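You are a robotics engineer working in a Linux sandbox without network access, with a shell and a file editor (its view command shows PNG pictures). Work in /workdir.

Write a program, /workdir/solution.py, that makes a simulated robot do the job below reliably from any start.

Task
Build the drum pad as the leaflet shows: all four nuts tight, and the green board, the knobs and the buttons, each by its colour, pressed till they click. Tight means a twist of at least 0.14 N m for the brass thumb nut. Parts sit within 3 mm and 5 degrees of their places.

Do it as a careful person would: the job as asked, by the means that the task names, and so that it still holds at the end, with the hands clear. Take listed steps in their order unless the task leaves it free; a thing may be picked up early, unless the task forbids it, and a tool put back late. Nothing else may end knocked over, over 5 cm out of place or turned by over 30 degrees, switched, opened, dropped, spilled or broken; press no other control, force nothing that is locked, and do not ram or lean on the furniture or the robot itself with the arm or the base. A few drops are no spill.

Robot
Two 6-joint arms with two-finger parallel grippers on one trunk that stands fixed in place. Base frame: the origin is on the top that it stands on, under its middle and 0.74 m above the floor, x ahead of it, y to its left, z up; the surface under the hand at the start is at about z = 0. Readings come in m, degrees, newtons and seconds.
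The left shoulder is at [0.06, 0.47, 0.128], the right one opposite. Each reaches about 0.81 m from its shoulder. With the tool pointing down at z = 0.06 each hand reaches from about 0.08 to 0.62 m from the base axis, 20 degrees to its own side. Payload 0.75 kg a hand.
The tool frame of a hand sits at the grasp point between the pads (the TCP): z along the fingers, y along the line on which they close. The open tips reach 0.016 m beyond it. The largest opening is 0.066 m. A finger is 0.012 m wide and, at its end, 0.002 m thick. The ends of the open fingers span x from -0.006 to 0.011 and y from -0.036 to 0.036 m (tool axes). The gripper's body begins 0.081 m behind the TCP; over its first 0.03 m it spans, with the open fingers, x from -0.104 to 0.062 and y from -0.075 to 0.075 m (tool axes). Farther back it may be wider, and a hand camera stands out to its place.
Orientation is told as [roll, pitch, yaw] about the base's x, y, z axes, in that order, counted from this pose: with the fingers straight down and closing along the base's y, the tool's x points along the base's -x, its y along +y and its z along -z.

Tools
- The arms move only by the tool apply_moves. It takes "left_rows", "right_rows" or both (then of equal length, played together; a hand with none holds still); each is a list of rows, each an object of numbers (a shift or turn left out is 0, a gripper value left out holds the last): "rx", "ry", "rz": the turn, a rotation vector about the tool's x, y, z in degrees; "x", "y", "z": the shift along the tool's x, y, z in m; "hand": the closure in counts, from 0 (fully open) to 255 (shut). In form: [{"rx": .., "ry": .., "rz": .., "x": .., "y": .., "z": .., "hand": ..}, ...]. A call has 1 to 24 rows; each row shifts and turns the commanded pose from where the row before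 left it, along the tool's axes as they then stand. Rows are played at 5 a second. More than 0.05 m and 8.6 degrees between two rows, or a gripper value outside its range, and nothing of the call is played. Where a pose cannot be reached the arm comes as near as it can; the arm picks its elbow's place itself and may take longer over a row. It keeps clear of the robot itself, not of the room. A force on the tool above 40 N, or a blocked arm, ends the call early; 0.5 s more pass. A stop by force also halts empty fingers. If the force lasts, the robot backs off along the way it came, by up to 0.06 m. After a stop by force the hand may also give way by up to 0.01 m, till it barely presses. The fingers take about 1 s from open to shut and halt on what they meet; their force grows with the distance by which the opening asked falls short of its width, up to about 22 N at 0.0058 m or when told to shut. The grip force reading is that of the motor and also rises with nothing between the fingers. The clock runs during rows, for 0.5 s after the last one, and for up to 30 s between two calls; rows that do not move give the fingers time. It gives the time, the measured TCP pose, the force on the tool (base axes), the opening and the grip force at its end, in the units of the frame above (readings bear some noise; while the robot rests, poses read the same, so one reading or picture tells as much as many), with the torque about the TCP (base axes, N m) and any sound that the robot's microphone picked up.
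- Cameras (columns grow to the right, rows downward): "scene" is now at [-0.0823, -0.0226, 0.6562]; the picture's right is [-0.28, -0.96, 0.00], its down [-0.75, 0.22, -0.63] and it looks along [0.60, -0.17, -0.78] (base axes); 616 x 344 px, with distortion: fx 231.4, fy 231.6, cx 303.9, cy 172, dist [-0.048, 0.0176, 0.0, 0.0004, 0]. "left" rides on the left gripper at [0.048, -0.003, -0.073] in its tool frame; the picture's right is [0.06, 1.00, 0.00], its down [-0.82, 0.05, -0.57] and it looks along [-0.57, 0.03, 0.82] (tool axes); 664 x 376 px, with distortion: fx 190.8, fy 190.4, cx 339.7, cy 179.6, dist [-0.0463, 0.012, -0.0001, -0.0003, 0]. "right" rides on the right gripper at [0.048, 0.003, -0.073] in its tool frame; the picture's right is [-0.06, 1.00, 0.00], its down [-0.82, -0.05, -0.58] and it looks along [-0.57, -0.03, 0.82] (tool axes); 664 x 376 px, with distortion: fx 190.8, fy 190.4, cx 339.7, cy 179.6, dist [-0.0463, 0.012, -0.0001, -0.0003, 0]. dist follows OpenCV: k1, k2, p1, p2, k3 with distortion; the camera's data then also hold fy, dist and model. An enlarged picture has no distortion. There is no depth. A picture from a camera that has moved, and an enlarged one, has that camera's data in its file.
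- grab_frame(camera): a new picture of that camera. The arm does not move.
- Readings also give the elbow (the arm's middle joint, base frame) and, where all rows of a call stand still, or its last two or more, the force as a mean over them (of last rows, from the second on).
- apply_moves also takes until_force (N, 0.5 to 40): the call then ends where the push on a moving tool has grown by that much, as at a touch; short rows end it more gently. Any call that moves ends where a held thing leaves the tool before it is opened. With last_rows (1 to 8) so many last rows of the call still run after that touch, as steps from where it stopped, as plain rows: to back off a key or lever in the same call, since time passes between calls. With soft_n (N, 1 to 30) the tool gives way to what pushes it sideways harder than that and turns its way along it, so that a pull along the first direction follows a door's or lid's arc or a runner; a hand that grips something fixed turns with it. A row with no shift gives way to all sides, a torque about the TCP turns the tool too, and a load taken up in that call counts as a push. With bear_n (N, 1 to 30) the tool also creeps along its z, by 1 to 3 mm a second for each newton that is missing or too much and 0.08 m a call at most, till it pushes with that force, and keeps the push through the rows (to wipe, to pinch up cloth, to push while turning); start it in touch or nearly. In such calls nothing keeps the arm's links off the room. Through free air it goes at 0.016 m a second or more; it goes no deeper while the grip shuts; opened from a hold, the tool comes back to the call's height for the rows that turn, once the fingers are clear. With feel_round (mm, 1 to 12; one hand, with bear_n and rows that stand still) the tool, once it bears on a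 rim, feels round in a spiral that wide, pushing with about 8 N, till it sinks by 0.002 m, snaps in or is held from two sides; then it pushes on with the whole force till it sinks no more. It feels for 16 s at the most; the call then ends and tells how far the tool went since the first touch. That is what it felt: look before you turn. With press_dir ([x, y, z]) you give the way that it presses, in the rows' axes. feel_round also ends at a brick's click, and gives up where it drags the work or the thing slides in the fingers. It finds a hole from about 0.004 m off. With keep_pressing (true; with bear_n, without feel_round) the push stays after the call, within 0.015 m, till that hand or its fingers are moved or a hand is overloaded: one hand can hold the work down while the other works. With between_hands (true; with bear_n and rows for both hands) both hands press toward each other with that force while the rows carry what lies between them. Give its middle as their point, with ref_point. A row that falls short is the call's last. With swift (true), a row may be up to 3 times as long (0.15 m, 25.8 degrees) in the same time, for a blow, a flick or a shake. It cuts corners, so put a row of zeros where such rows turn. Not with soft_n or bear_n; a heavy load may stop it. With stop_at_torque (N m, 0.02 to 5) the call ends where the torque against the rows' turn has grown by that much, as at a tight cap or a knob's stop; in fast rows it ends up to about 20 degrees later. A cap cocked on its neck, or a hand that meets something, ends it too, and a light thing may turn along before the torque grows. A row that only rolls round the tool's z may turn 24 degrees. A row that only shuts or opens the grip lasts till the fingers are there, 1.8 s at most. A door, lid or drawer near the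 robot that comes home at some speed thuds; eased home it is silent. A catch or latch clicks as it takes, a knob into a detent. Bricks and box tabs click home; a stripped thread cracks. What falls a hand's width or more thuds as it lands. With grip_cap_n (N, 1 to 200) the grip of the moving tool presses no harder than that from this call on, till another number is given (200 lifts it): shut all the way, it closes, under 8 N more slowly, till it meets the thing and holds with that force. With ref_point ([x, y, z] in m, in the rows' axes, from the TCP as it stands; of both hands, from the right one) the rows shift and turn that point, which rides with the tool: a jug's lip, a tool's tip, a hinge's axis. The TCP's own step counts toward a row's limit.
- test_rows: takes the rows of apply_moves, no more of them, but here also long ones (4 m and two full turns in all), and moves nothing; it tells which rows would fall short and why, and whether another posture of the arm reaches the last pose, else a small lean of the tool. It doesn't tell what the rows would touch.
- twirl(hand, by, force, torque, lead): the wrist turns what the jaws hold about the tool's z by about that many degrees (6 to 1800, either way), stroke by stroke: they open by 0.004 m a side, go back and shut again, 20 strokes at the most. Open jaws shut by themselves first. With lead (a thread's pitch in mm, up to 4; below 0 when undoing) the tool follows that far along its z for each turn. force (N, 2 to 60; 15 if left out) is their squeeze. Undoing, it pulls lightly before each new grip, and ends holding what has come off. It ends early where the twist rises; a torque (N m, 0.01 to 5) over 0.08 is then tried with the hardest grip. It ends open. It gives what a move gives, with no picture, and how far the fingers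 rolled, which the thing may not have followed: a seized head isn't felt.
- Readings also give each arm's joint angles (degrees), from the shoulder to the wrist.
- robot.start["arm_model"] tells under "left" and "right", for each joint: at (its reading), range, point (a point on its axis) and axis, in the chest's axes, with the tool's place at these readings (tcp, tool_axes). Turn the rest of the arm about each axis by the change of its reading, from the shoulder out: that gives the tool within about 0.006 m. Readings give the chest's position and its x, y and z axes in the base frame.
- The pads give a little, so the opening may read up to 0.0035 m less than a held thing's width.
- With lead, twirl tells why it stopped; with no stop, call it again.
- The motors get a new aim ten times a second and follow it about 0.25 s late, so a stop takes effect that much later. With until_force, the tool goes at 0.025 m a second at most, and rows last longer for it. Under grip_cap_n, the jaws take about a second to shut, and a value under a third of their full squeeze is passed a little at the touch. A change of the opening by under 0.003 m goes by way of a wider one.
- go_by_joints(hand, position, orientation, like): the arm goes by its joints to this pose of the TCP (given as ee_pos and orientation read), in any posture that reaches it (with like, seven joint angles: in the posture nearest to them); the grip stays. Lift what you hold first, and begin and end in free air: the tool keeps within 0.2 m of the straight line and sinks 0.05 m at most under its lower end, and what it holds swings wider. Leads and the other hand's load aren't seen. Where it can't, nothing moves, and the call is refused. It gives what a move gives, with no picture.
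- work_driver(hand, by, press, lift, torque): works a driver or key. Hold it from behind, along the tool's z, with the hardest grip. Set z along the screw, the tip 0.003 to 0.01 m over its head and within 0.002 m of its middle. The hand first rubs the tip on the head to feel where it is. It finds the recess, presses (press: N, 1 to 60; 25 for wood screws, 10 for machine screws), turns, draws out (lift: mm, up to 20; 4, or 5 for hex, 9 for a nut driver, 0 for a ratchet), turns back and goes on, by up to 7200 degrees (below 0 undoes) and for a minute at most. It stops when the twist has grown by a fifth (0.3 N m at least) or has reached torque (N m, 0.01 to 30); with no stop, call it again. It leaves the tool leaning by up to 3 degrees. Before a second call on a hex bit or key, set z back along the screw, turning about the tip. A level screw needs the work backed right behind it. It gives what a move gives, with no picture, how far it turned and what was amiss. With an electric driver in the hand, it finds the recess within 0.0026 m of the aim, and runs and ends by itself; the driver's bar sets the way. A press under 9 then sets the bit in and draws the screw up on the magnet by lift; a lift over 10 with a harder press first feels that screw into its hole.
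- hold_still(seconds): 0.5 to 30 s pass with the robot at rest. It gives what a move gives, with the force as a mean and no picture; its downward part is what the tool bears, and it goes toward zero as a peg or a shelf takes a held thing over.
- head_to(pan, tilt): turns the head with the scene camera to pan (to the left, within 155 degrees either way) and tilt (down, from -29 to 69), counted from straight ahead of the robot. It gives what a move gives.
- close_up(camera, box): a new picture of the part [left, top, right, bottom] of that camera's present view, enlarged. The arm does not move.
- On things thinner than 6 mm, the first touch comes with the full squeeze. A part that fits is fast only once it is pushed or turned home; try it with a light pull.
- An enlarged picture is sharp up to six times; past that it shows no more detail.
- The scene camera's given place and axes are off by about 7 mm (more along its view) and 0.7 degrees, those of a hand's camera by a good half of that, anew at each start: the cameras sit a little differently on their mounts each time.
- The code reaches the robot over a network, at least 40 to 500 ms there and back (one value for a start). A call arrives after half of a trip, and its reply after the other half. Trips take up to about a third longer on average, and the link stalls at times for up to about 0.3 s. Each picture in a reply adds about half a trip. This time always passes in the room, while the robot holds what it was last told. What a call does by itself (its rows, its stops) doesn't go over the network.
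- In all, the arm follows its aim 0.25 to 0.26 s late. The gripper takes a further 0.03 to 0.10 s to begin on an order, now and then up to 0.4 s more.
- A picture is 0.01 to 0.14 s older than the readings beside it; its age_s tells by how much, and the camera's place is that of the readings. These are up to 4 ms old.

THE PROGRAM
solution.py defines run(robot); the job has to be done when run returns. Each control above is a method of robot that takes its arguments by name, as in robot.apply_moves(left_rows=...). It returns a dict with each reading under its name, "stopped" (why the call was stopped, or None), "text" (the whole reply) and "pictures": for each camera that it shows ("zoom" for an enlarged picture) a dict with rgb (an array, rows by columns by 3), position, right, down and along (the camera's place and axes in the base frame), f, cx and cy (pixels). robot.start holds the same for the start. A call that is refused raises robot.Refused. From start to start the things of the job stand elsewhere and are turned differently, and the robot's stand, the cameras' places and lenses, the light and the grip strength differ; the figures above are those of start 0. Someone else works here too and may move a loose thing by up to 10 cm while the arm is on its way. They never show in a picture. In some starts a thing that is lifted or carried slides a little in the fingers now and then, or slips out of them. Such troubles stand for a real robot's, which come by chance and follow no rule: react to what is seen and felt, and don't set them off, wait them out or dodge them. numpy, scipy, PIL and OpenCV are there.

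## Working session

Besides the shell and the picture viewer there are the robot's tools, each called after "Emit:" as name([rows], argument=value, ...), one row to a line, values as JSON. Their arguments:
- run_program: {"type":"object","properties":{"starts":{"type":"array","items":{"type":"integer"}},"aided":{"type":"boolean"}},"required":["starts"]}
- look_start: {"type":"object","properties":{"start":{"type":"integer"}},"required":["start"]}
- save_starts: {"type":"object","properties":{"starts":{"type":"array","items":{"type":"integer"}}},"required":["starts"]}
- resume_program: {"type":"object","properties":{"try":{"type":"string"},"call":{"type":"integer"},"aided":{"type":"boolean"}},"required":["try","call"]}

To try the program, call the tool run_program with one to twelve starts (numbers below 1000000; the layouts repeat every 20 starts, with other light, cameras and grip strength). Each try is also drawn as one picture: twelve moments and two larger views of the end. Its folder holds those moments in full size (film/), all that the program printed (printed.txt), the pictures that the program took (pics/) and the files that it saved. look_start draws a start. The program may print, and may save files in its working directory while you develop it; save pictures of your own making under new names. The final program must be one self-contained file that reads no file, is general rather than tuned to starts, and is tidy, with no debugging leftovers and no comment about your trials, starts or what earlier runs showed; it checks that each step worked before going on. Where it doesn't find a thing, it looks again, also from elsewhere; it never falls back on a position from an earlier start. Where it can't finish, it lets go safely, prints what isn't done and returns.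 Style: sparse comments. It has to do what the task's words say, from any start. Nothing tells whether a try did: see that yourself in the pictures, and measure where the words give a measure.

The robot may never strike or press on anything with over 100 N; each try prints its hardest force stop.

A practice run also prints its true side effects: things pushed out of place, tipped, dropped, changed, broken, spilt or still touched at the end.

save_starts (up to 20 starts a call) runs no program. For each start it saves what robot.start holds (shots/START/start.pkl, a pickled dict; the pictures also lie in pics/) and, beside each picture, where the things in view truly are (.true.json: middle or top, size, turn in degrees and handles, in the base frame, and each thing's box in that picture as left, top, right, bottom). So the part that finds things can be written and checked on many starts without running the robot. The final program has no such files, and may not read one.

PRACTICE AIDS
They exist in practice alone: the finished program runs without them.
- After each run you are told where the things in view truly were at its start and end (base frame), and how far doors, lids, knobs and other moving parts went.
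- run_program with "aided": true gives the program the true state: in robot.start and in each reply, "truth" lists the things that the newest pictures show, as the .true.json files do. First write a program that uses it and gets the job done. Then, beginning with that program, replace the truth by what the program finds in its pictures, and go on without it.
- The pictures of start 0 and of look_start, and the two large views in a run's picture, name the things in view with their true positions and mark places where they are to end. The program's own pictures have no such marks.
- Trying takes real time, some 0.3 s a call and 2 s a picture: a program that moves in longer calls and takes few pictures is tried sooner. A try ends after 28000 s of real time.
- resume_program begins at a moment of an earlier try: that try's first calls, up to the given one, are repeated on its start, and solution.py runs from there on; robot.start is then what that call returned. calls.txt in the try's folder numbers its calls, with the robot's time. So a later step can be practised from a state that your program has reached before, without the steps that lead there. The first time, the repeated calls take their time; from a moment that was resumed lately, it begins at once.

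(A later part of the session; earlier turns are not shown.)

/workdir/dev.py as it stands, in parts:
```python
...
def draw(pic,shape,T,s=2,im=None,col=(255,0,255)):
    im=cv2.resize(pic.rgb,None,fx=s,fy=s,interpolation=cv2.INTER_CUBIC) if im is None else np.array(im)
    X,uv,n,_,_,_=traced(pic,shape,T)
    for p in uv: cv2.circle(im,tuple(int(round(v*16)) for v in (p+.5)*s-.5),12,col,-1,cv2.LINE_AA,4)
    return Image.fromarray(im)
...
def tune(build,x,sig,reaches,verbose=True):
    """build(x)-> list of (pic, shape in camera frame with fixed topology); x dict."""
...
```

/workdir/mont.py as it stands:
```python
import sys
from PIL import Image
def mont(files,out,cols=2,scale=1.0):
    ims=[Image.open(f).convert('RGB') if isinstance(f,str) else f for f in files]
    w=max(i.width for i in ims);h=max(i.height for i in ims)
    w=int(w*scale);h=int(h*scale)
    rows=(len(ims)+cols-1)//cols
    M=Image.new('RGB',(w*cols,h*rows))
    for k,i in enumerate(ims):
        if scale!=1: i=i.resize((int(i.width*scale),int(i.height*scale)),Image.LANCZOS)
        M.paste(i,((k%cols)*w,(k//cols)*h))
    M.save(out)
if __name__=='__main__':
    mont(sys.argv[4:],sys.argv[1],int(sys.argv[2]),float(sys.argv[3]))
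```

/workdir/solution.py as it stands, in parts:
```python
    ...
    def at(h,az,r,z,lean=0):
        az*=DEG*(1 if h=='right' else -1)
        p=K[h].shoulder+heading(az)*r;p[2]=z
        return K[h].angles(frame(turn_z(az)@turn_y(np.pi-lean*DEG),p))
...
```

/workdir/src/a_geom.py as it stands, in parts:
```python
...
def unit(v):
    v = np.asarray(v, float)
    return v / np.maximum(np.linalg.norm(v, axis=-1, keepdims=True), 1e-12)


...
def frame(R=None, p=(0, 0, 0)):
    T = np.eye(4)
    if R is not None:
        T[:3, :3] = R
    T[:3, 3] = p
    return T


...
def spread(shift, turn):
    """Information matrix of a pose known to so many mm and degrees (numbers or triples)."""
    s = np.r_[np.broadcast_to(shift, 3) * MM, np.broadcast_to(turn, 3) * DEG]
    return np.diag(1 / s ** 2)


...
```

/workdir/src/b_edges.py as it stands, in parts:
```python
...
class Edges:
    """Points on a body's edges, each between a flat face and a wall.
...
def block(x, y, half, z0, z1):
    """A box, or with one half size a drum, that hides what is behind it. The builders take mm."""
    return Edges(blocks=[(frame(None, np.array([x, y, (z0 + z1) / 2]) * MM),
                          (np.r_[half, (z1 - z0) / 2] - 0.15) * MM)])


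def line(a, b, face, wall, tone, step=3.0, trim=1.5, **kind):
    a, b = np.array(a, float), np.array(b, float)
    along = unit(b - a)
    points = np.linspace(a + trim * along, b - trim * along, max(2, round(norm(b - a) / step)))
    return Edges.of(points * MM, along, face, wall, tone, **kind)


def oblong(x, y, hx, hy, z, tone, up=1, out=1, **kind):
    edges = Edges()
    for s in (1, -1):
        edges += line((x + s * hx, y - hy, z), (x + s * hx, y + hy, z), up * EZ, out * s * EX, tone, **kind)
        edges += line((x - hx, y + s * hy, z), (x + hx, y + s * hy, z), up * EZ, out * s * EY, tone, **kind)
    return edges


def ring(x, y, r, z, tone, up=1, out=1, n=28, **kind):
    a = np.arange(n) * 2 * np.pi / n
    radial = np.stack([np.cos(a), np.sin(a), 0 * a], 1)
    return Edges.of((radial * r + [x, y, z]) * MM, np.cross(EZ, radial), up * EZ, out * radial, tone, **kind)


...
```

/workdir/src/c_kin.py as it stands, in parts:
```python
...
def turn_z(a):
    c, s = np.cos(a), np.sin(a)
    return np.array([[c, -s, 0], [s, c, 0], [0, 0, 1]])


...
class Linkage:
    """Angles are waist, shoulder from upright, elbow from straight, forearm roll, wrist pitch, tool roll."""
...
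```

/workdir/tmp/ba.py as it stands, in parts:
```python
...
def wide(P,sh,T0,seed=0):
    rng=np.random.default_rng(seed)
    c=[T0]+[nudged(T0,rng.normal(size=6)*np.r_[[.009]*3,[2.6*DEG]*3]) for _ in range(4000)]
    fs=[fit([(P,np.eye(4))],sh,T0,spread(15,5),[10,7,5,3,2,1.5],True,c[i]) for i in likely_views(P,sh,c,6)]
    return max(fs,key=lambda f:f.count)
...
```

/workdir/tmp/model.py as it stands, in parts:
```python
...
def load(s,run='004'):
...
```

View /workdir/start0/pics/000_scene.png

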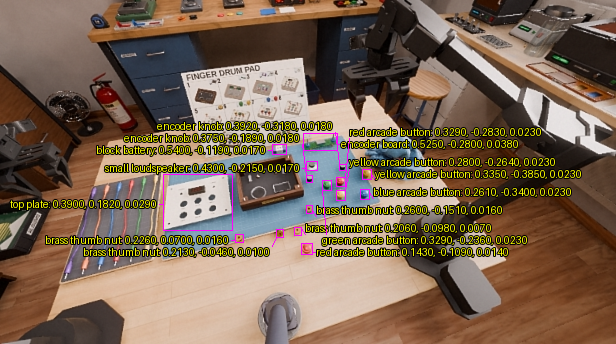

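```bash
cd /workdir; ls pics start0/pics shots/0 shots/0/pics runs/004_start1 runs/004_start1/pics; cat shots/0/pics/*scene*.true.json | head -c 5000; cat tmp/kin.py tmp/an3.py
```

```text
pics:

runs/004_start1:
calls.txt
film
film.png
log.pkl
pics
printed.txt
solution.py

runs/004_start1/pics:
000_left.json
000_left.png
000_right.json
000_right.png
000_scene.json
000_scene.png
005_scene.json
005_scene.png
006_zoom.json
006_zoom.png
007_zoom.json
007_zoom.png
008_zoom.json
008_zoom.png
009_zoom.json
009_zoom.png
010_zoom.json
010_zoom.png
011_zoom.json
011_zoom.png
014_right.json
014_right.png
016_right.json
016_right.png
018_right.json
018_right.png
021_right.json
021_right.png
024_right.json
024_right.png
026_right.json
026_right.png
028_right.json
028_right.png
031_right.json
031_right.png
033_right.json
033_right.png
035_right.json
035_right.png
038_right.json
038_right.png
040_right.json
040_right.png
043_right.json
043_right.png
045_right.json
045_right.png
047_right.json
047_right.png
050_right.json
050_right.png
054_left.json
054_left.png
056_left.json
056_left.png
059_left.json
059_left.png
061_left.json
061_left.png
063_left.json
063_left.png
066_left.json
066_left.png
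068_left.json
068_left.png

shots/0:
pics
start.pkl

shots/0/pics:
000_left.json
000_left.png
000_left.true.json
000_right.json
000_right.png
000_right.true.json
000_scene.json
000_scene.png
000_scene.true.json

start0/pics:
000_left.json
000_left.png
000_right.json
000_right.png
000_scene.json
000_scene.png
{"time_s": 0.0, "things": [{"name": "block battery", "centre": [0.54, -0.119, 0.017], "size": [0.048, 0.026, 0.016], "yaw": 85.0, "tilt": 0, "foot_top_z": [0.009, 0.026], "box": [272, 144, 286, 154]}, {"name": "small loudspeaker", "centre": [0.43, -0.215, 0.017], "size": [0.04, 0.04, 0.016], "yaw": 41.0, "tilt": 0, "foot_top_z": [0.009, 0.025], "box": [306, 161, 317, 170]}, {"name": "top plate", "centre": [0.39, 0.182, 0.029], "size": [0.2, 0.16, 0.016], "yaw": -90.0, "tilt": 0, "foot_top_z": [0.021, 0.037], "box": [163, 174, 232, 230]}, {"name": "encoder board", "centre": [0.525, -0.28, 0.038], "size": [0.132, 0.032, 0.043], "yaw": -90.0, "tilt": 0, "foot_top_z": [0.016, 0.059], "box": [303, 133, 337, 150]}, {"name": "brass thumb nut", "centre": [0.226, 0.07, 0.016], "size": [0.022, 0.022, 0.013], "yaw": -115.0, "tilt": 0, "foot_top_z": [0.009, 0.022], "box": [235, 234, 243, 242]}, {"name": "brass thumb nut", "centre": [0.213, -0.046, 0.01], "size": [0.022, 0.022, 0.013], "yaw": 124.0, "tilt": 53, "foot_top_z": [-0.006, 0.026], "box": [276, 229, 283, 237]}, {"name": "brass thumb nut", "centre": [0.206, -0.098, 0.007], "size": [0.022, 0.022, 0.013], "yaw": 29.0, "tilt": 0, "foot_top_z": [0.0, 0.013], "box": [294, 227, 301, 235]}, {"name": "brass thumb nut", "centre": [0.26, -0.151, 0.016], "size": [0.022, 0.022, 0.013], "yaw": -90.0, "tilt": 0, "foot_top_z": [0.009, 0.022], "box": [306, 205, 312, 213]}, {"name": "yellow arcade button", "centre": [0.28, -0.264, 0.023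], "size": [0.029, 0.029, 0.028], "yaw": 2.0, "tilt": 0, "foot_top_z": [0.009, 0.037], "box": [336, 190, 345, 200]}, {"name": "green arcade button", "centre": [0.329, -0.236, 0.023], "size": [0.029, 0.029, 0.028], "yaw": 130.0, "tilt": 0, "foot_top_z": [0.009, 0.037], "box": [322, 180, 331, 190]}, {"name": "yellow arcade button", "centre": [0.335, -0.385, 0.023], "size": [0.029, 0.029, 0.028], "yaw": -18.0, "tilt": 0, "foot_top_z": [0.009, 0.037], "box": [362, 169, 371, 179]}, {"name": "red arcade button", "centre": [0.329, -0.283, 0.023], "size": [0.029, 0.029, 0.028], "yaw": -90.0, "tilt": 0, "foot_top_z": [0.009, 0.037], "box": [336, 177, 345, 186]}, {"name": "blue arcade button", "centre": [0.261, -0.34, 0.023], "size": [0.029, 0.029, 0.028], "yaw": -135.0, "tilt": 0, "foot_top_z": [0.009, 0.037], "box": [360, 189, 369, 199]}, {"name": "red arcade button", "centre": [0.143, -0.109, 0.014], "size": [0.029, 0.029, 0.028], "yaw": 98.0, "tilt": 0, "foot_top_z": [0.0, 0.028], "box": [301, 243, 312, 254]}, {"name": "encoder knob", "centre": [0.375, -0.189, 0.018], "size": [0.021, 0.021, 0.017], "yaw": 14.0, "tilt": 0, "foot_top_z": [0.009, 0.026], "box": [306, 175, 312, 182]}, {"name": "encoder knob", "centre": [0.392, -0.318, 0.018], "size": [0.021, 0.021, 0.017], "yaw": -20.0, "tilt": 0, "foot_top_z": [0.009, 0.026], "box": [339, 164, 346, 170]}]}import numpy as np, cv2
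def rot(v): return cv2.Rodrigues(np.asarray(v,float))[0]
from scipy.spatial.transform import Rotation as Rot
def rv(R): return Rot.from_matrix(R).as_rotvec()
R0=np.diag([-1.,1,-1]); IDX=[0,1,3,4,5,6]
class Kin:
    def __init__(s,start,h):
        m=start['arm_model'][h]; c=np.array(start['chest position'])
        s.q0=np.radians(m['at'])[IDX]; s.P=np.array(m['point'])[IDX]+c; s.A=np.array(m['axis'])[IDX]; s.A/=np.linalg.norm(s.A,axis=1)[:,None]
        s.p=np.array(m['tcp'])+c; U,_,V=np.linalg.svd(np.array(m['tool_axes']).T); s.R=U@V
    def fk(s,q,jac=False):
        R=np.eye(3);t=np.zeros(3);A=[];P=[]
        for i in range(6):
            A.append(R@s.A[i]);P.append(R@s.P[i]+t)
            Q=rot(s.A[i]*(q[i]-s.q0[i]));t=t+R@(s.P[i]-Q@s.P[i]);R=R@Q
        p=R@s.p+t;Rt=R@s.R
        if jac:
            A=np.array(A);P=np.array(P);return p,Rt,np.vstack([np.cross(A,p-P).T,A.T])
        return p,Rt
    def ik(s,p,R,q=None,w=.2):
        q=(s.q0 if q is None else q).copy()
        for _ in range(60):
            a,B,J=s.fk(q,1);e=np.r_[p-a,rv(R@B.T)]
            if np.abs(e).max()<1e-7:break
            d=np.linalg.solve(J.T@J+1e-6*np.eye(6),J.T@e);q+=d*min(1,.3/np.abs(d).max())
        return q
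from model import *
import kin
from scipy.optimize import least_squares
np.set_printoptions(precision=1,suppress=True,linewidth=220,formatter={'float':lambda x:f'{x:5.2f}'})
U=np.r_[[MM]*3,[DEG]*3]
def grav(K,q):
    p,R,J=K.fk(q,1)
    a2=q[1]+11.3*DEG;a3=q[1]+q[2];t=np.sin(a3+q[4])
    return np.array([0,np.sin(a2)*.55+np.sin(a3)*.45+.15*t,np.sin(a3)+.3*t,0,t,0])
for s,h,K,mount,rows in pickle.load(open('arm.pkl','rb')):
    if h=='left':continue
    for i,r in enumerate(rows): r['dir']=np.tanh((r['q']-rows[i-1]['q'])/DEG) if i else np.zeros(6)
    for name,use in(('off+mount',range(12)),('+base',range(18)),('+grav',list(range(12))+[19,20,22]),('+base+grav',list(range(18))+[19,20,22]),('+gain',list(range(12))+list(range(30,36))+[19,20,22]),('all+back',list(range(18))+[19,20,22,24,29])):
        use=list(use)
        def res(x,full=False):
            p=np.zeros(36);p[use]=x;E=[]
            for r in rows:
                a,R=K.fk(r['q']+(p[:6]+p[18:24]*grav(K,r['q'])+p[24:30]*r['dir']+p[30:]*(r['q']-rows[3]['q']))*DEG)
                T=nudged(np.eye(4),p[12:18]*U)@frame(R,a)@nudged(mount,p[6:12]*U);E.append(offset(r['cam'],T)/U)
            E=np.array(E)
            if full:return p,E
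            return np.r_[(E*[1,1,1,3,3,3]).ravel()*2,p/np.r_[[5]*6,[3]*3,[.3]*3,[5]*3,[1]*3,[2]*6,[1]*6,[2]*6]]
        o=least_squares(res,np.zeros(len(use)),loss='soft_l1');o=least_squares(res,o.x,loss='cauchy',f_scale=2);p,E=res(o.x,1)
        print(s,name,'mad',np.median(abs(E),0)*1.48,'\n     ',o.x)
```

```bash
cd /workdir; P=runs/004_start18/pics; python3 mont.py tmp/a.png 3 0.95 $P/006_zoom.png $P/007_zoom.png $P/008_zoom.png $P/009_zoom.png $P/010_zoom.png $P/011_zoom.png $P/014_right.png $P/021_right.png $P/035_right.png $P/045_right.png $P/054_left.png $P/063_left.png; cat runs/004_start18/solution.py
```

```text
import numpy as np, pickle, os, time, sys
sys.path.insert(0,'/workdir/tmp')
from kin import *
def pose(r,h):
    return np.array(r[h+'_ee_pos']),Rot.from_euler('xyz',r[h+'_orientation'],degrees=True).as_matrix()@R0
def E(r,p,y): return Rot.from_euler('xyz',[r,p,y],degrees=True).as_matrix()@R0
def run(robot):
    log=[('start',robot.start)];T0=time.time()
    cmd={};K={h:Kin(robot.start,h) for h in('left','right')}
    def gj(h,p,e):
        r=robot.go_by_joints(hand=h,position=p,orientation=e)
        cmd[h]=(np.array(p),E(*e));log.append(('gj',h,cmd[h],r));print(r['t'],r[h+'_ee_pos'],r[h+'_orientation'],r['stopped'])
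    def go(h,p,R,hand=None,step=.045,**kw):
        p0,Ra=cmd[h];p=np.array(p,float)
        v=Rot.from_matrix(Ra.T@R).as_rotvec()
        n=max(1,int(np.ceil(max(np.linalg.norm(p-p0)/step,np.degrees(np.linalg.norm(v))/8.4))))
        rows=[];Rc=Ra
        for i in range(n):
            d=Rc.T@(p-p0)/n;w=np.degrees(v/n)
            row=dict(x=d[0],y=d[1],z=d[2],rx=w[0],ry=w[1],rz=w[2])
            if hand is not None: row['hand']=hand
            rows.append({k:float(v) for k,v in row.items()});Rc=Rc@Rot.from_rotvec(v/n).as_matrix()
        rows+=[{'x':0}]
        for i in range(0,len(rows),24): r=robot.apply_moves(**{h+'_rows':rows[i:i+24]},**kw)
        cmd[h]=(p,R);log.append(('go',h,cmd[h],r))
        if r['stopped']:print(r['stopped'])
        return r
    def pic(c,box=None):
        r=robot.grab_frame(camera=c) if box is None else robot.close_up(camera=c,box=box)
        log.append(('pic',c,box,r))
    pl=[t for t in robot.start['truth'] if t['name']=='top plate'][0]['centre']
    c=np.array([pl[0],pl[1]-.232,0])
    gj('left',[.3,.5,.25],[0,0,0]);gj('right',[.3,-.55,.25],[0,0,0])
    r=robot.head_to(pan=-5,tilt=56)
    pic('scene')
    for y in(60,140,220):
        for x in(130,300):pic('scene',[x,y,x+190,y+106])
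    for d,e in [((-.05,-.3,.15),(0,0,0)),((-.02,0,.18),(0,0,0)),((0,0,.12),(0,0,0)),((0,0,.12),(0,0,45)),((0,0,.12),(0,0,90)),((0,0,.12),(0,0,45)),((-.05,.07,.1),(0,0,45)),((.05,-.07,.1),(0,0,45)),((-.15,-.1,.08),(0,0,45)),((-.2,-.2,.1),(0,0,45)),((-.08,-.08,.1),(0,-30,45)),((0,0,.13),(0,25,45)),((0,-.2,.1),(0,0,90)),((.1,-.2,.13),(0,0,90)),((0,-.1,.14),(25,0,90)),((0,-.1,.14),(-25,0,90))]:
        go('right',c+d,E(*e));pic('right')
    go('right',[.3,-.5,.2],E(0,0,45))
    for d,e in [((0,.232,.13),(0,0,0)),((0,.232,.09),(0,0,-45)),((0,.1,.14),(0,0,-45)),((0,0,.12),(0,0,-45)),((0,0,.12),(0,0,0)),((0,.1,.14),(0,0,0)),((-.15,.1,.08),(0,0,-45))]:
        go('left',c+d,E(*e));pic('left')
    pickle.dump(log,open('log.pkl','wb'));print(time.time()-T0)Traceback (most recent call last):
  File "/workdir/mont.py", line 14, in <module>
    mont(sys.argv[4:],sys.argv[1],int(sys.argv[2]),float(sys.argv[3]))
    ~~~~^^^^^^^^^^^^^^^^^^^^^^^^^^^^^^^^^^^^^^^^^^^^^^^^^^^^^^^^^^^^^^
  File "/workdir/mont.py", line 4, in mont
    ims=[Image.open(f).convert('RGB') if isinstance(f,str) else f for f in files]
         ~~~~~~~~~~^^^
    fp = builtins.open(filename, "rb")
FileNotFoundError: [Errno 2] No such file or directory: 'runs/004_start18/pics/011_zoom.png'
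```

View /workdir/tmp/a.png

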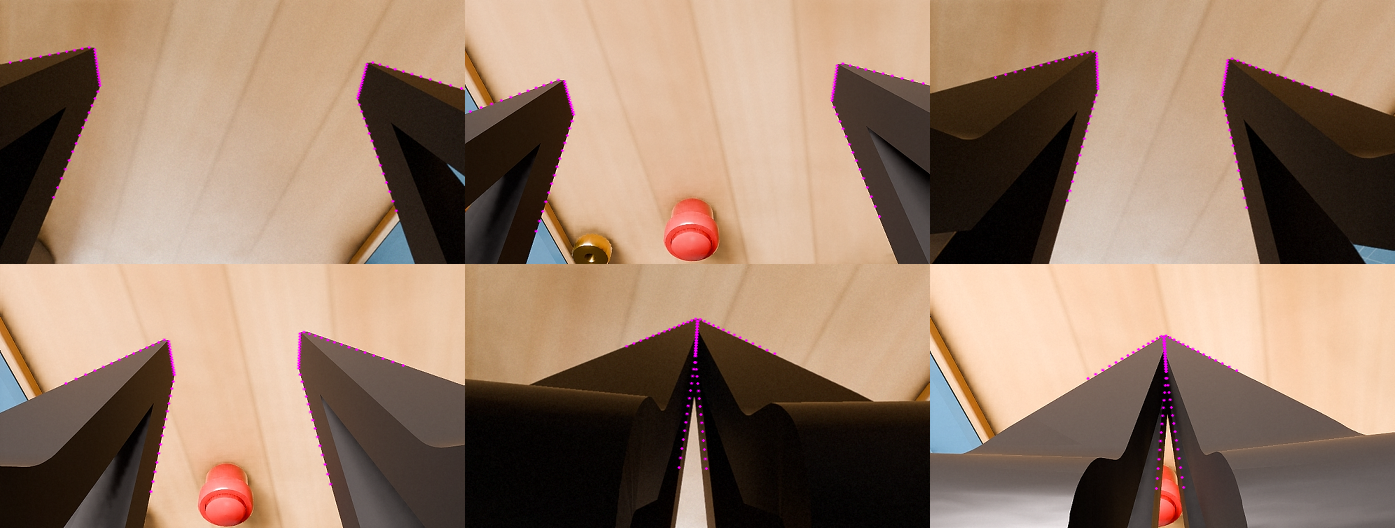

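```bash
cd /workdir; P=runs/004_start1/pics; python3 mont.py tmp/a.png 3 0.95 $P/006_zoom.png $P/007_zoom.png $P/008_zoom.png $P/009_zoom.png $P/010_zoom.png $P/011_zoom.png $P/014_right.png $P/021_right.png $P/035_right.png $P/045_right.png $P/054_left.png $P/063_left.png
```

```text
(no output)
```

View /workdir/tmp/a.png

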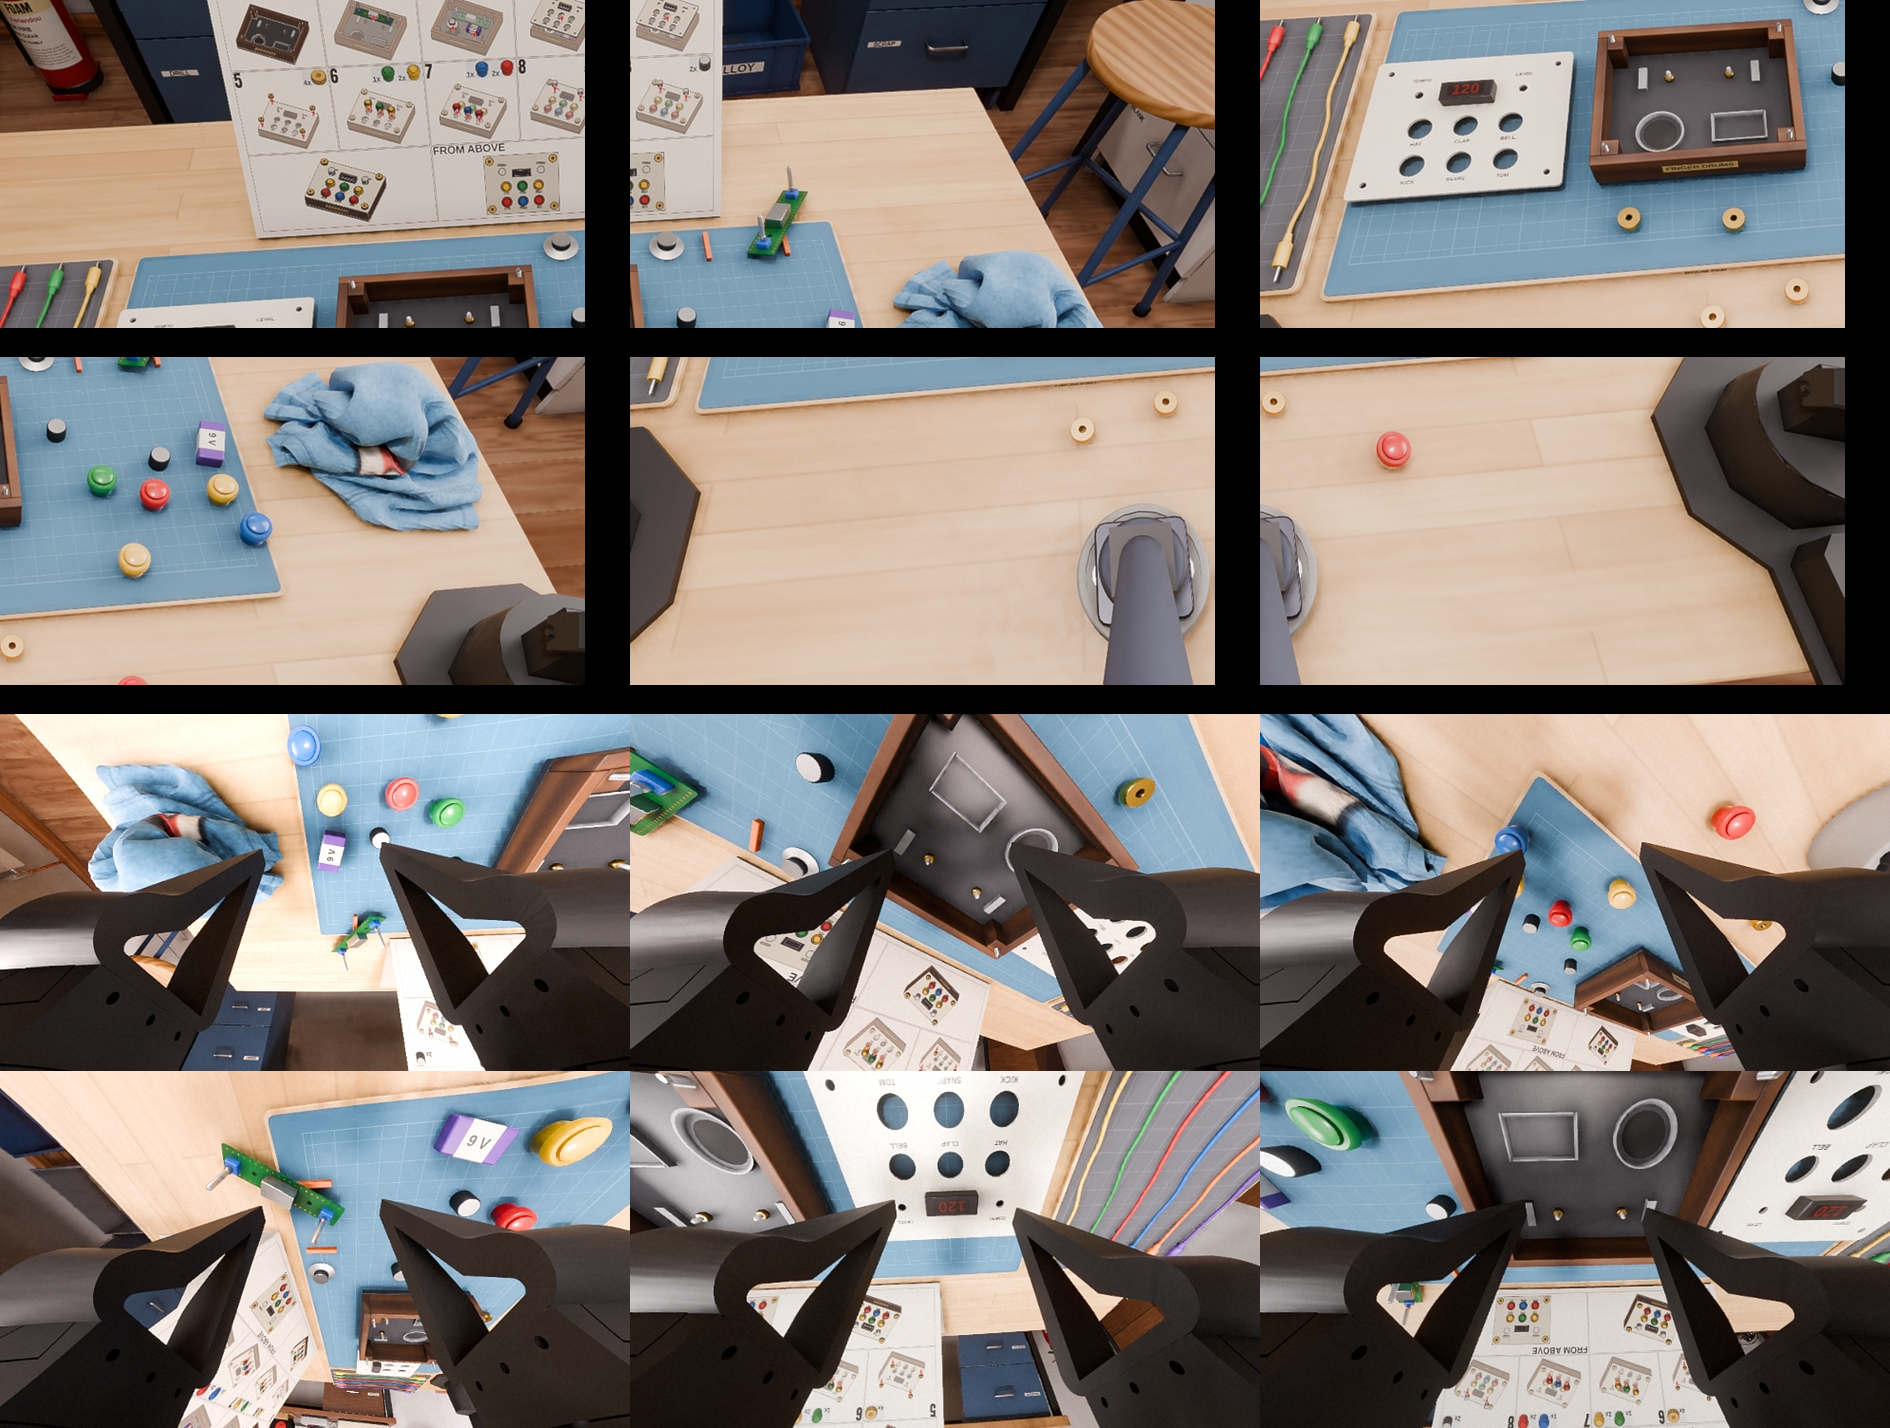

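```bash
cd /workdir; cat > tmp/q.py <<'E'
import sys;sys.path.insert(0,'/workdir')
from dev import *
for s in range(20):
    st=pickle.load(open(f'/workdir/shots/{s}/start.pkl','rb'))
    tr=json.load(open(f'/workdir/shots/{s}/pics/000_scene.true.json'))['things']
    pl=[t for t in tr if t['name']=='top plate']
    print(s,pl and (np.array(pl[0]['centre'][:2])-[0,.232]),st['left_ee_pos'],st['left_orientation'],st['right_ee_pos'],st['right_orientation'],st['chest position'])
L=Linkage(st,'right');print(L.hand*1000,L.upper,L.fore,L.shoulder*1000);print(st.keys());print(st['arm_model']['right']['range'])
Lg=pickle.load(open('/workdir/runs/007_start18/log.pkl','rb'));print({k:v for k,v in Lg[3][2].items()})
E
python3 tmp/q.py
```

```text
0 [ 0.39 -0.05] [0.3946, 0.4716, 0.2018] [0.0, 1.1, 0.0] [0.291, -0.3011, 0.3378] [-0.6, 0.9, 0.0] [0.0002, -0.0001, 0.128]
1 [0.34 0.05] [0.3963, 0.469, 0.2907] [0.1, 1.1, 0.0] [0.3104, -0.2808, 0.2972] [-0.6, 0.8, 0.1] [0.0001, 0.0001, 0.1279]
2 [0.34 0.05] [0.3945, 0.4685, 0.2018] [0.0, 1.1, -0.2] [0.3087, -0.3542, 0.3572] [-0.3, 0.9, -0.1] [0.0, 0.0001, 0.1281]
3 [0.39 0.  ] [0.288, 0.0051, 0.2298] [1.2, 0.6, -0.4] [0.3622, -0.3507, 0.2712] [-0.4, 0.8, 0.0] [0.0002, -0.0001, 0.128]
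4 [ 0.29 -0.05] [0.397, 0.4709, 0.3059] [0.0, 1.1, -0.2] [0.3652, -0.4702, 0.3123] [0.0, 1.1, -0.3] [-0.0, -0.0002, 0.1279]
5 [0.34 0.05] [0.3947, 0.4692, 0.2251] [0.1, 1.2, -0.2] [0.3147, -0.3155, 0.2331] [-0.5, 0.9, 0.1] [0.0001, 0.0001, 0.128]
6 [0.34 0.05] [0.2876, 0.0166, 0.2296] [1.1, 0.6, -0.4] [0.2976, -0.2935, 0.2749] [-0.5, 0.8, 0.2] [0.0, -0.0001, 0.128]
7 [0.34 0.05] [0.2876, 0.0148, 0.2291] [1.2, 0.6, -0.4] [0.2811, -0.3103, 0.347] [-0.6, 0.7, 0.1] [0.0, -0.0, 0.128]
8 [0.34 0.05] [0.2864, 0.0259, 0.2292] [1.3, 0.7, -0.4] [0.3752, -0.3421, 0.2324] [-0.4, 1.0, 0.3] [0.0002, 0.0, 0.1279]
9 [0.34 0.05] [0.3958, 0.469, 0.2531] [0.1, 1.0, -0.1] [0.3083, -0.2821, 0.2596] [-0.6, 0.8, 0.2] [0.0001, -0.0001, 0.128]
10 [ 0.39 -0.05] [0.3962, 0.4686, 0.2825] [0.1, 1.1, 0.0] [0.3933, -0.4186, 0.2893] [-0.2, 1.0, 0.1] [-0.0, 0.0, 0.1281]
11 [ 0.34 -0.05] [0.3957, 0.4681, 0.2512] [0.1, 1.1, 0.0] [0.3124, -0.4187, 0.2579] [-0.2, 0.9, 0.1] [0.0, 0.0002, 0.128]
12 [0.34 0.05] [0.3965, 0.4716, 0.2905] [-0.1, 1.1, 0.0] [0.3527, -0.4329, 0.2973] [-0.2, 1.0, 0.1] [0.0002, 0.0002, 0.128]
13 [0.34 0.05] [0.3948, 0.4683, 0.2025] [0.1, 1.0, -0.1] [0.3407, -0.3614, 0.3145] [-0.3, 1.0, 0.0] [0.0001, 0.0002, 0.128]
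14 [0.34 0.05] [0.3952, 0.4687, 0.258] [0.2, 1.2, -0.1] [0.4054, -0.3646, 0.2645] [-0.3, 1.1, 0.1] [-0.0001, 0.0, 0.1281]
15 [0.34 0.05] [0.3949, 0.4687, 0.225] [0.0, 1.2, -0.1] [0.4094, -0.3708, 0.2324] [-0.2, 1.1, 0.2] [-0.0, 0.0002, 0.1279]
16 [0.39 0.  ] [0.3959, 0.4715, 0.2682] [0.0, 1.0, -0.1] [0.3399, -0.4899, 0.2742] [0.0, 1.0, -0.1] [0.0002, 0.0001, 0.1281]
17 [0.39 0.  ] [0.3968, 0.4702, 0.301] [0.0, 1.1, -0.2] [0.3209, -0.4728, 0.3079] [-0.1, 1.0, 0.1] [-0.0001, 0.0, 0.128]
18 [0.34 0.  ] [0.3954, 0.4697, 0.2479] [0.1, 1.0, 0.1] [0.349, -0.3436, 0.2532] [-0.5, 1.0, 0.1] [0.0, -0.0, 0.1279]
19 [0.39 0.  ] [0.3962, 0.4703, 0.2699] [0.1, 1.0, -0.2] [0.3335, -0.4083, 0.2756] [-0.4, 0.9, 0.1] [0.0, 0.0001, 0.128]
[  0.15  -0.02 199.73] 0.30588589375778674 0.300065692807425 [  60.  -469.9  128. ]
dict_keys(['stopped', 'text', 't', 'left_ee_pos', 'left_orientation', 'left_force', 'left_ft_torque', 'left_gripper_width', 'left_grip_force', 'left_joint angles', 'left_elbow', 'right_ee_pos', 'right_orientation', 'right_force', 'right_ft_torque', 'right_gripper_width', 'right_grip_force', 'right_joint angles', 'right_elbow', 'chest position', 'chest axes', 'head pan, tilt', 'pictures', 'arm_model'])
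[[-175.0, 175.0], [-104.0, 70.0], [0.0, 0.0], [2.0, 178.0], [-175.0, 175.0], [-105.0, 126.0], [-175.0, 175.0]]
{'stopped': None, 'text': "t: 5.1\nleft_ee_pos: [0.3955, 0.4697, 0.248]\nleft_orientation: [0.1, 1.0, 0.1]\nleft_force: [-1.4, -0.2, -0.5]\nleft_ft_torque: [-0.03, -0.02, -0.02]\nleft_gripper_width: 0.0661\nleft_grip_force: 0.1\nleft_joint angles: [0.1, -3.8, 0.0, 90.7, -0.1, 94.2, 0.2]\nleft_elbow: [0.1, 0.4699, 0.4309]\nright_ee_pos: [0.5581, -0.2902, 0.0827]\nright_orientation: [-0.1, 0.7, 20.0]\nright_force: [1.9, 0.4, 1.7]\nright_ft_torque: [0.01, 0.07, 0.11]\nright_gripper_width: 0.0661\nright_grip_force: 0.0\nright_joint angles: [19.9, 39.0, 0.0, 58.9, -0.1, 82.8, -0.1]\nright_elbow: [0.281, -0.39, 0.3241]\nright joints allow a turn about the tool's z of: [170.0, -170.0]\nchest position: [0.0, -0.0, 0.1279]\nchest axes: [[1.0, 0.0, 0.0], [0.0, 1.0, 0.0], [0.0, 0.0, 1.0]]\nhead pan, tilt: [0.8, 55.1]", 't': 5.1, 'left_ee_pos': [0.3955, 0.4697, 0.248], 'left_orientation': [0.1, 1.0, 0.1], 'left_force': [-1.4, -0.2, -0.5], 'left_ft_torque': [-0.03, -0.02, -0.02], 'left_gripper_width': 0.0661, 'left_grip_force': 0.1, 'left_joint angles': [0.1, -3.8, 0.0, 90.7, -0.1, 94.2, 0.2], 'left_elbow': [0.1, 0.4699, 0.4309], 'right_ee_pos': [0.5581, -0.2902, 0.0827], 'right_orientation': [-0.1, 0.7, 20.0], 'right_force': [1.9, 0.4, 1.7], 'right_ft_torque': [0.01, 0.07, 0.11], 'right_gripper_width': 0.0661, 'right_grip_force': 0.0, 'right_joint angles': [19.9, 39.0, 0.0, 58.9, -0.1, 82.8, -0.1], 'right_elbow': [0.281, -0.39, 0.3241], "right joints allow a turn about the tool's z of": [170.0, -170.0], 'chest position': [0.0, -0.0, 0.1279], 'chest axes': [[1.0, 0.0, 0.0], [0.0, 1.0, 0.0], [0.0, 0.0, 1.0]], 'head pan, tilt': [0.8, 55.1], 'pictures': {}}
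```

```bash
cd /workdir; cat > src/d_kit.py <<'E'


# ---------------------------------------------------------------- the kit, in mm

MAT_TOP, CASE_TOP, PLATE_THICK = 9.3, 54.3, 3.0
MAT_HALF = (166.5, 336.6)
STUDS = [(65, -85), (-65, -85), (-65, 85), (65, 85)]
SHAFTS = [(36, 52), (36, -52)]
BUTTON_HOLES = [(x, y) for x in (-5, -47) for y in (44, 0, -44)]


def place(x, y, z, yaw=0.0):
    return frame(turn_z(yaw * DEG), np.array([x, y, z]) * MM)


def mat_shape():
    return oblong(0.3, 0, *MAT_HALF, 8.3, (0, -0.3, -1), step=8, trim=10)


def case_outside():
    e = oblong(0, 0, 79.6, 99.66, CASE_TOP, (0, 0.6, 1), step=4)
    for s in (1, -1):
        e += block(s * 75, 0, (4.7, 99.7), 9, CASE_TOP) + block(0, s * 95, (79.7, 4.7), 9, CASE_TOP)
        for t in (1, -1):
            e += block(s * 62.2, t * 82.2, (8, 8), 9, CASE_TOP)
    return e


def case_inside():
    e = oblong(0, 0, 70.2, 90.27, CASE_TOP, LIGHTER, out=-1, crease=True, trim=18, step=5)
    for s in (1, -1):
        e += oblong(36.1, s * 58, 13.2, 4.2, 27.15, LIGHTER)
        for t in (1, -1):
            corner = (s * 54.2, t * 74.27, CASE_TOP)
            e += line((s * 54.2, t * 90.27, CASE_TOP), corner, EZ, -s * EX, LIGHTER, crease=True)
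            e += line((s * 70.2, t * 74.27, CASE_TOP), corner, EZ, -t * EY, LIGHTER, crease=True)
    e += ring(-29.85, 40, 23.7, 26.25, LIGHTER, n=48) + ring(-29.85, 40, 21.38, 26.25, LIGHTER, out=-1, n=48)
    return e + oblong(-29.85, -37.9, 16.33, 27.23, 27.15, LIGHTER) + oblong(-29.85, -37.9, 14.2, 25.1, 27.15, LIGHTER, out=-1)


def plate_shape():
    e = oblong(30, 0, 10.46, 25.44, 15.1, DARKER) + oblong(30, 0, 10.46, 25.44, PLATE_THICK, DARKER, up=-1)
    for z, up in ((PLATE_THICK, 1), (0, -1)):
        e += oblong(0, 0, 80, 100, z, LIGHTER, up=up, trim=6, step=4)
        for holes, radius, n in ((STUDS, 3.13, 12), (SHAFTS, 4.2, 12), (BUTTON_HOLES, 12.0, 28)):
            for x, y in holes:
                e += ring(x, y, radius, z, LIGHTER, up, -1, n)
    return e + block(30, 0, (10.46, 25.44), PLATE_THICK, 15.1)


def finger_shape(width):
    """The outline of the finger ends as the hand's own camera sees it."""
    e, t = Edges(), np.linspace(0.06, 1, 14)[:, None]
    for s in (1, -1):
        y = s * width / 2 / MM
        for a, b, wall in (((5.3, y, 16), (11.6, y + s * 12.6, -14), s * EY),
                           ((5, y, 16), (-5, y, 16), EZ),
                           ((-5.3, y, 16), (-15.8, y + s * 2.9, -14), -EX)):
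            a, b = np.array(a), np.array(b)
            e += Edges.of((a + t * (b - a)) * MM, unit(b - a), unit([48, 0, -89]), wall, DARKER, crease=True)
    return e
E
cat > tmp/leaf.py <<'E'
import sys;sys.path.insert(0,'/workdir');sys.path.insert(0,'/workdir/tmp')
from dev import *
import model,ba
KIT=case_outside()+case_inside()+mat_shape()+plate_shape().at(place(0,232,21.3))
Ps=model.load(1)
sc=[P for P in Ps if P.cam=='scene' and P.box]
f=fit([(P,P.T) for P in sc],KIT,np.eye(4),spread(15,.7),[25,16,10,6,4,2,1.5])
V=[]
for P in Ps:
    if P.cam=='scene':P.F=inv(f.pose)@P.T;V.append(P)
for P in [p for p in Ps if p.cam!='scene'][::2]:
    g=ba.wide(P,KIT,P.T);P.F=g.pose
    if g.share>.5:V.append(P)
x=dict(x=205.,y=0.,hw=220.,h=280.,lean=15.)
def sh(x):
    a=x['lean']*DEG;up=np.array([np.sin(a),0,np.cos(a)]);n=np.array([-np.cos(a),0,np.sin(a)]);o=np.array([x['x'],x['y'],1]);e=Edges();t=np.linspace(.03,.97,40)[:,None]
    for p,q,w in((o+EY*x['hw'],o+EY*x['hw']+up*x['h'],EY),(o-EY*x['hw'],o-EY*x['hw']+up*x['h'],-EY),(o+EY*x['hw'],o-EY*x['hw'],-up),(o+EY*x['hw']+up*x['h'],o-EY*x['hw']+up*x['h'],up)):
        e+=Edges.of((p+t*(q-p))*MM,unit(q-p),n,w,ANY,crease=True)
    return e
b=lambda x:[(P,sh(x).at(inv(P.F))) for P in V]
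tune(b,x,dict(x=20,y=20,hw=20,h=50,lean=10),[30,30,20,20,12,12,8,5,3,2]);print(x)
B=b(x);mont([draw(p,s,np.eye(4),.8) for p,s in [B[0],B[1],B[2],B[-1],B[-2],B[8]]],'/workdir/tmp/a.png',3)
E
python3 tmp/leaf.py
```

```text
rms 0.4 in 0.53
{'x': np.float64(193.3276890719978), 'y': np.float64(0.3306644442934824), 'hw': np.float64(211.49346306751474), 'h': np.float64(303.06508134978884), 'lean': np.float64(28.861716744148353)}
```

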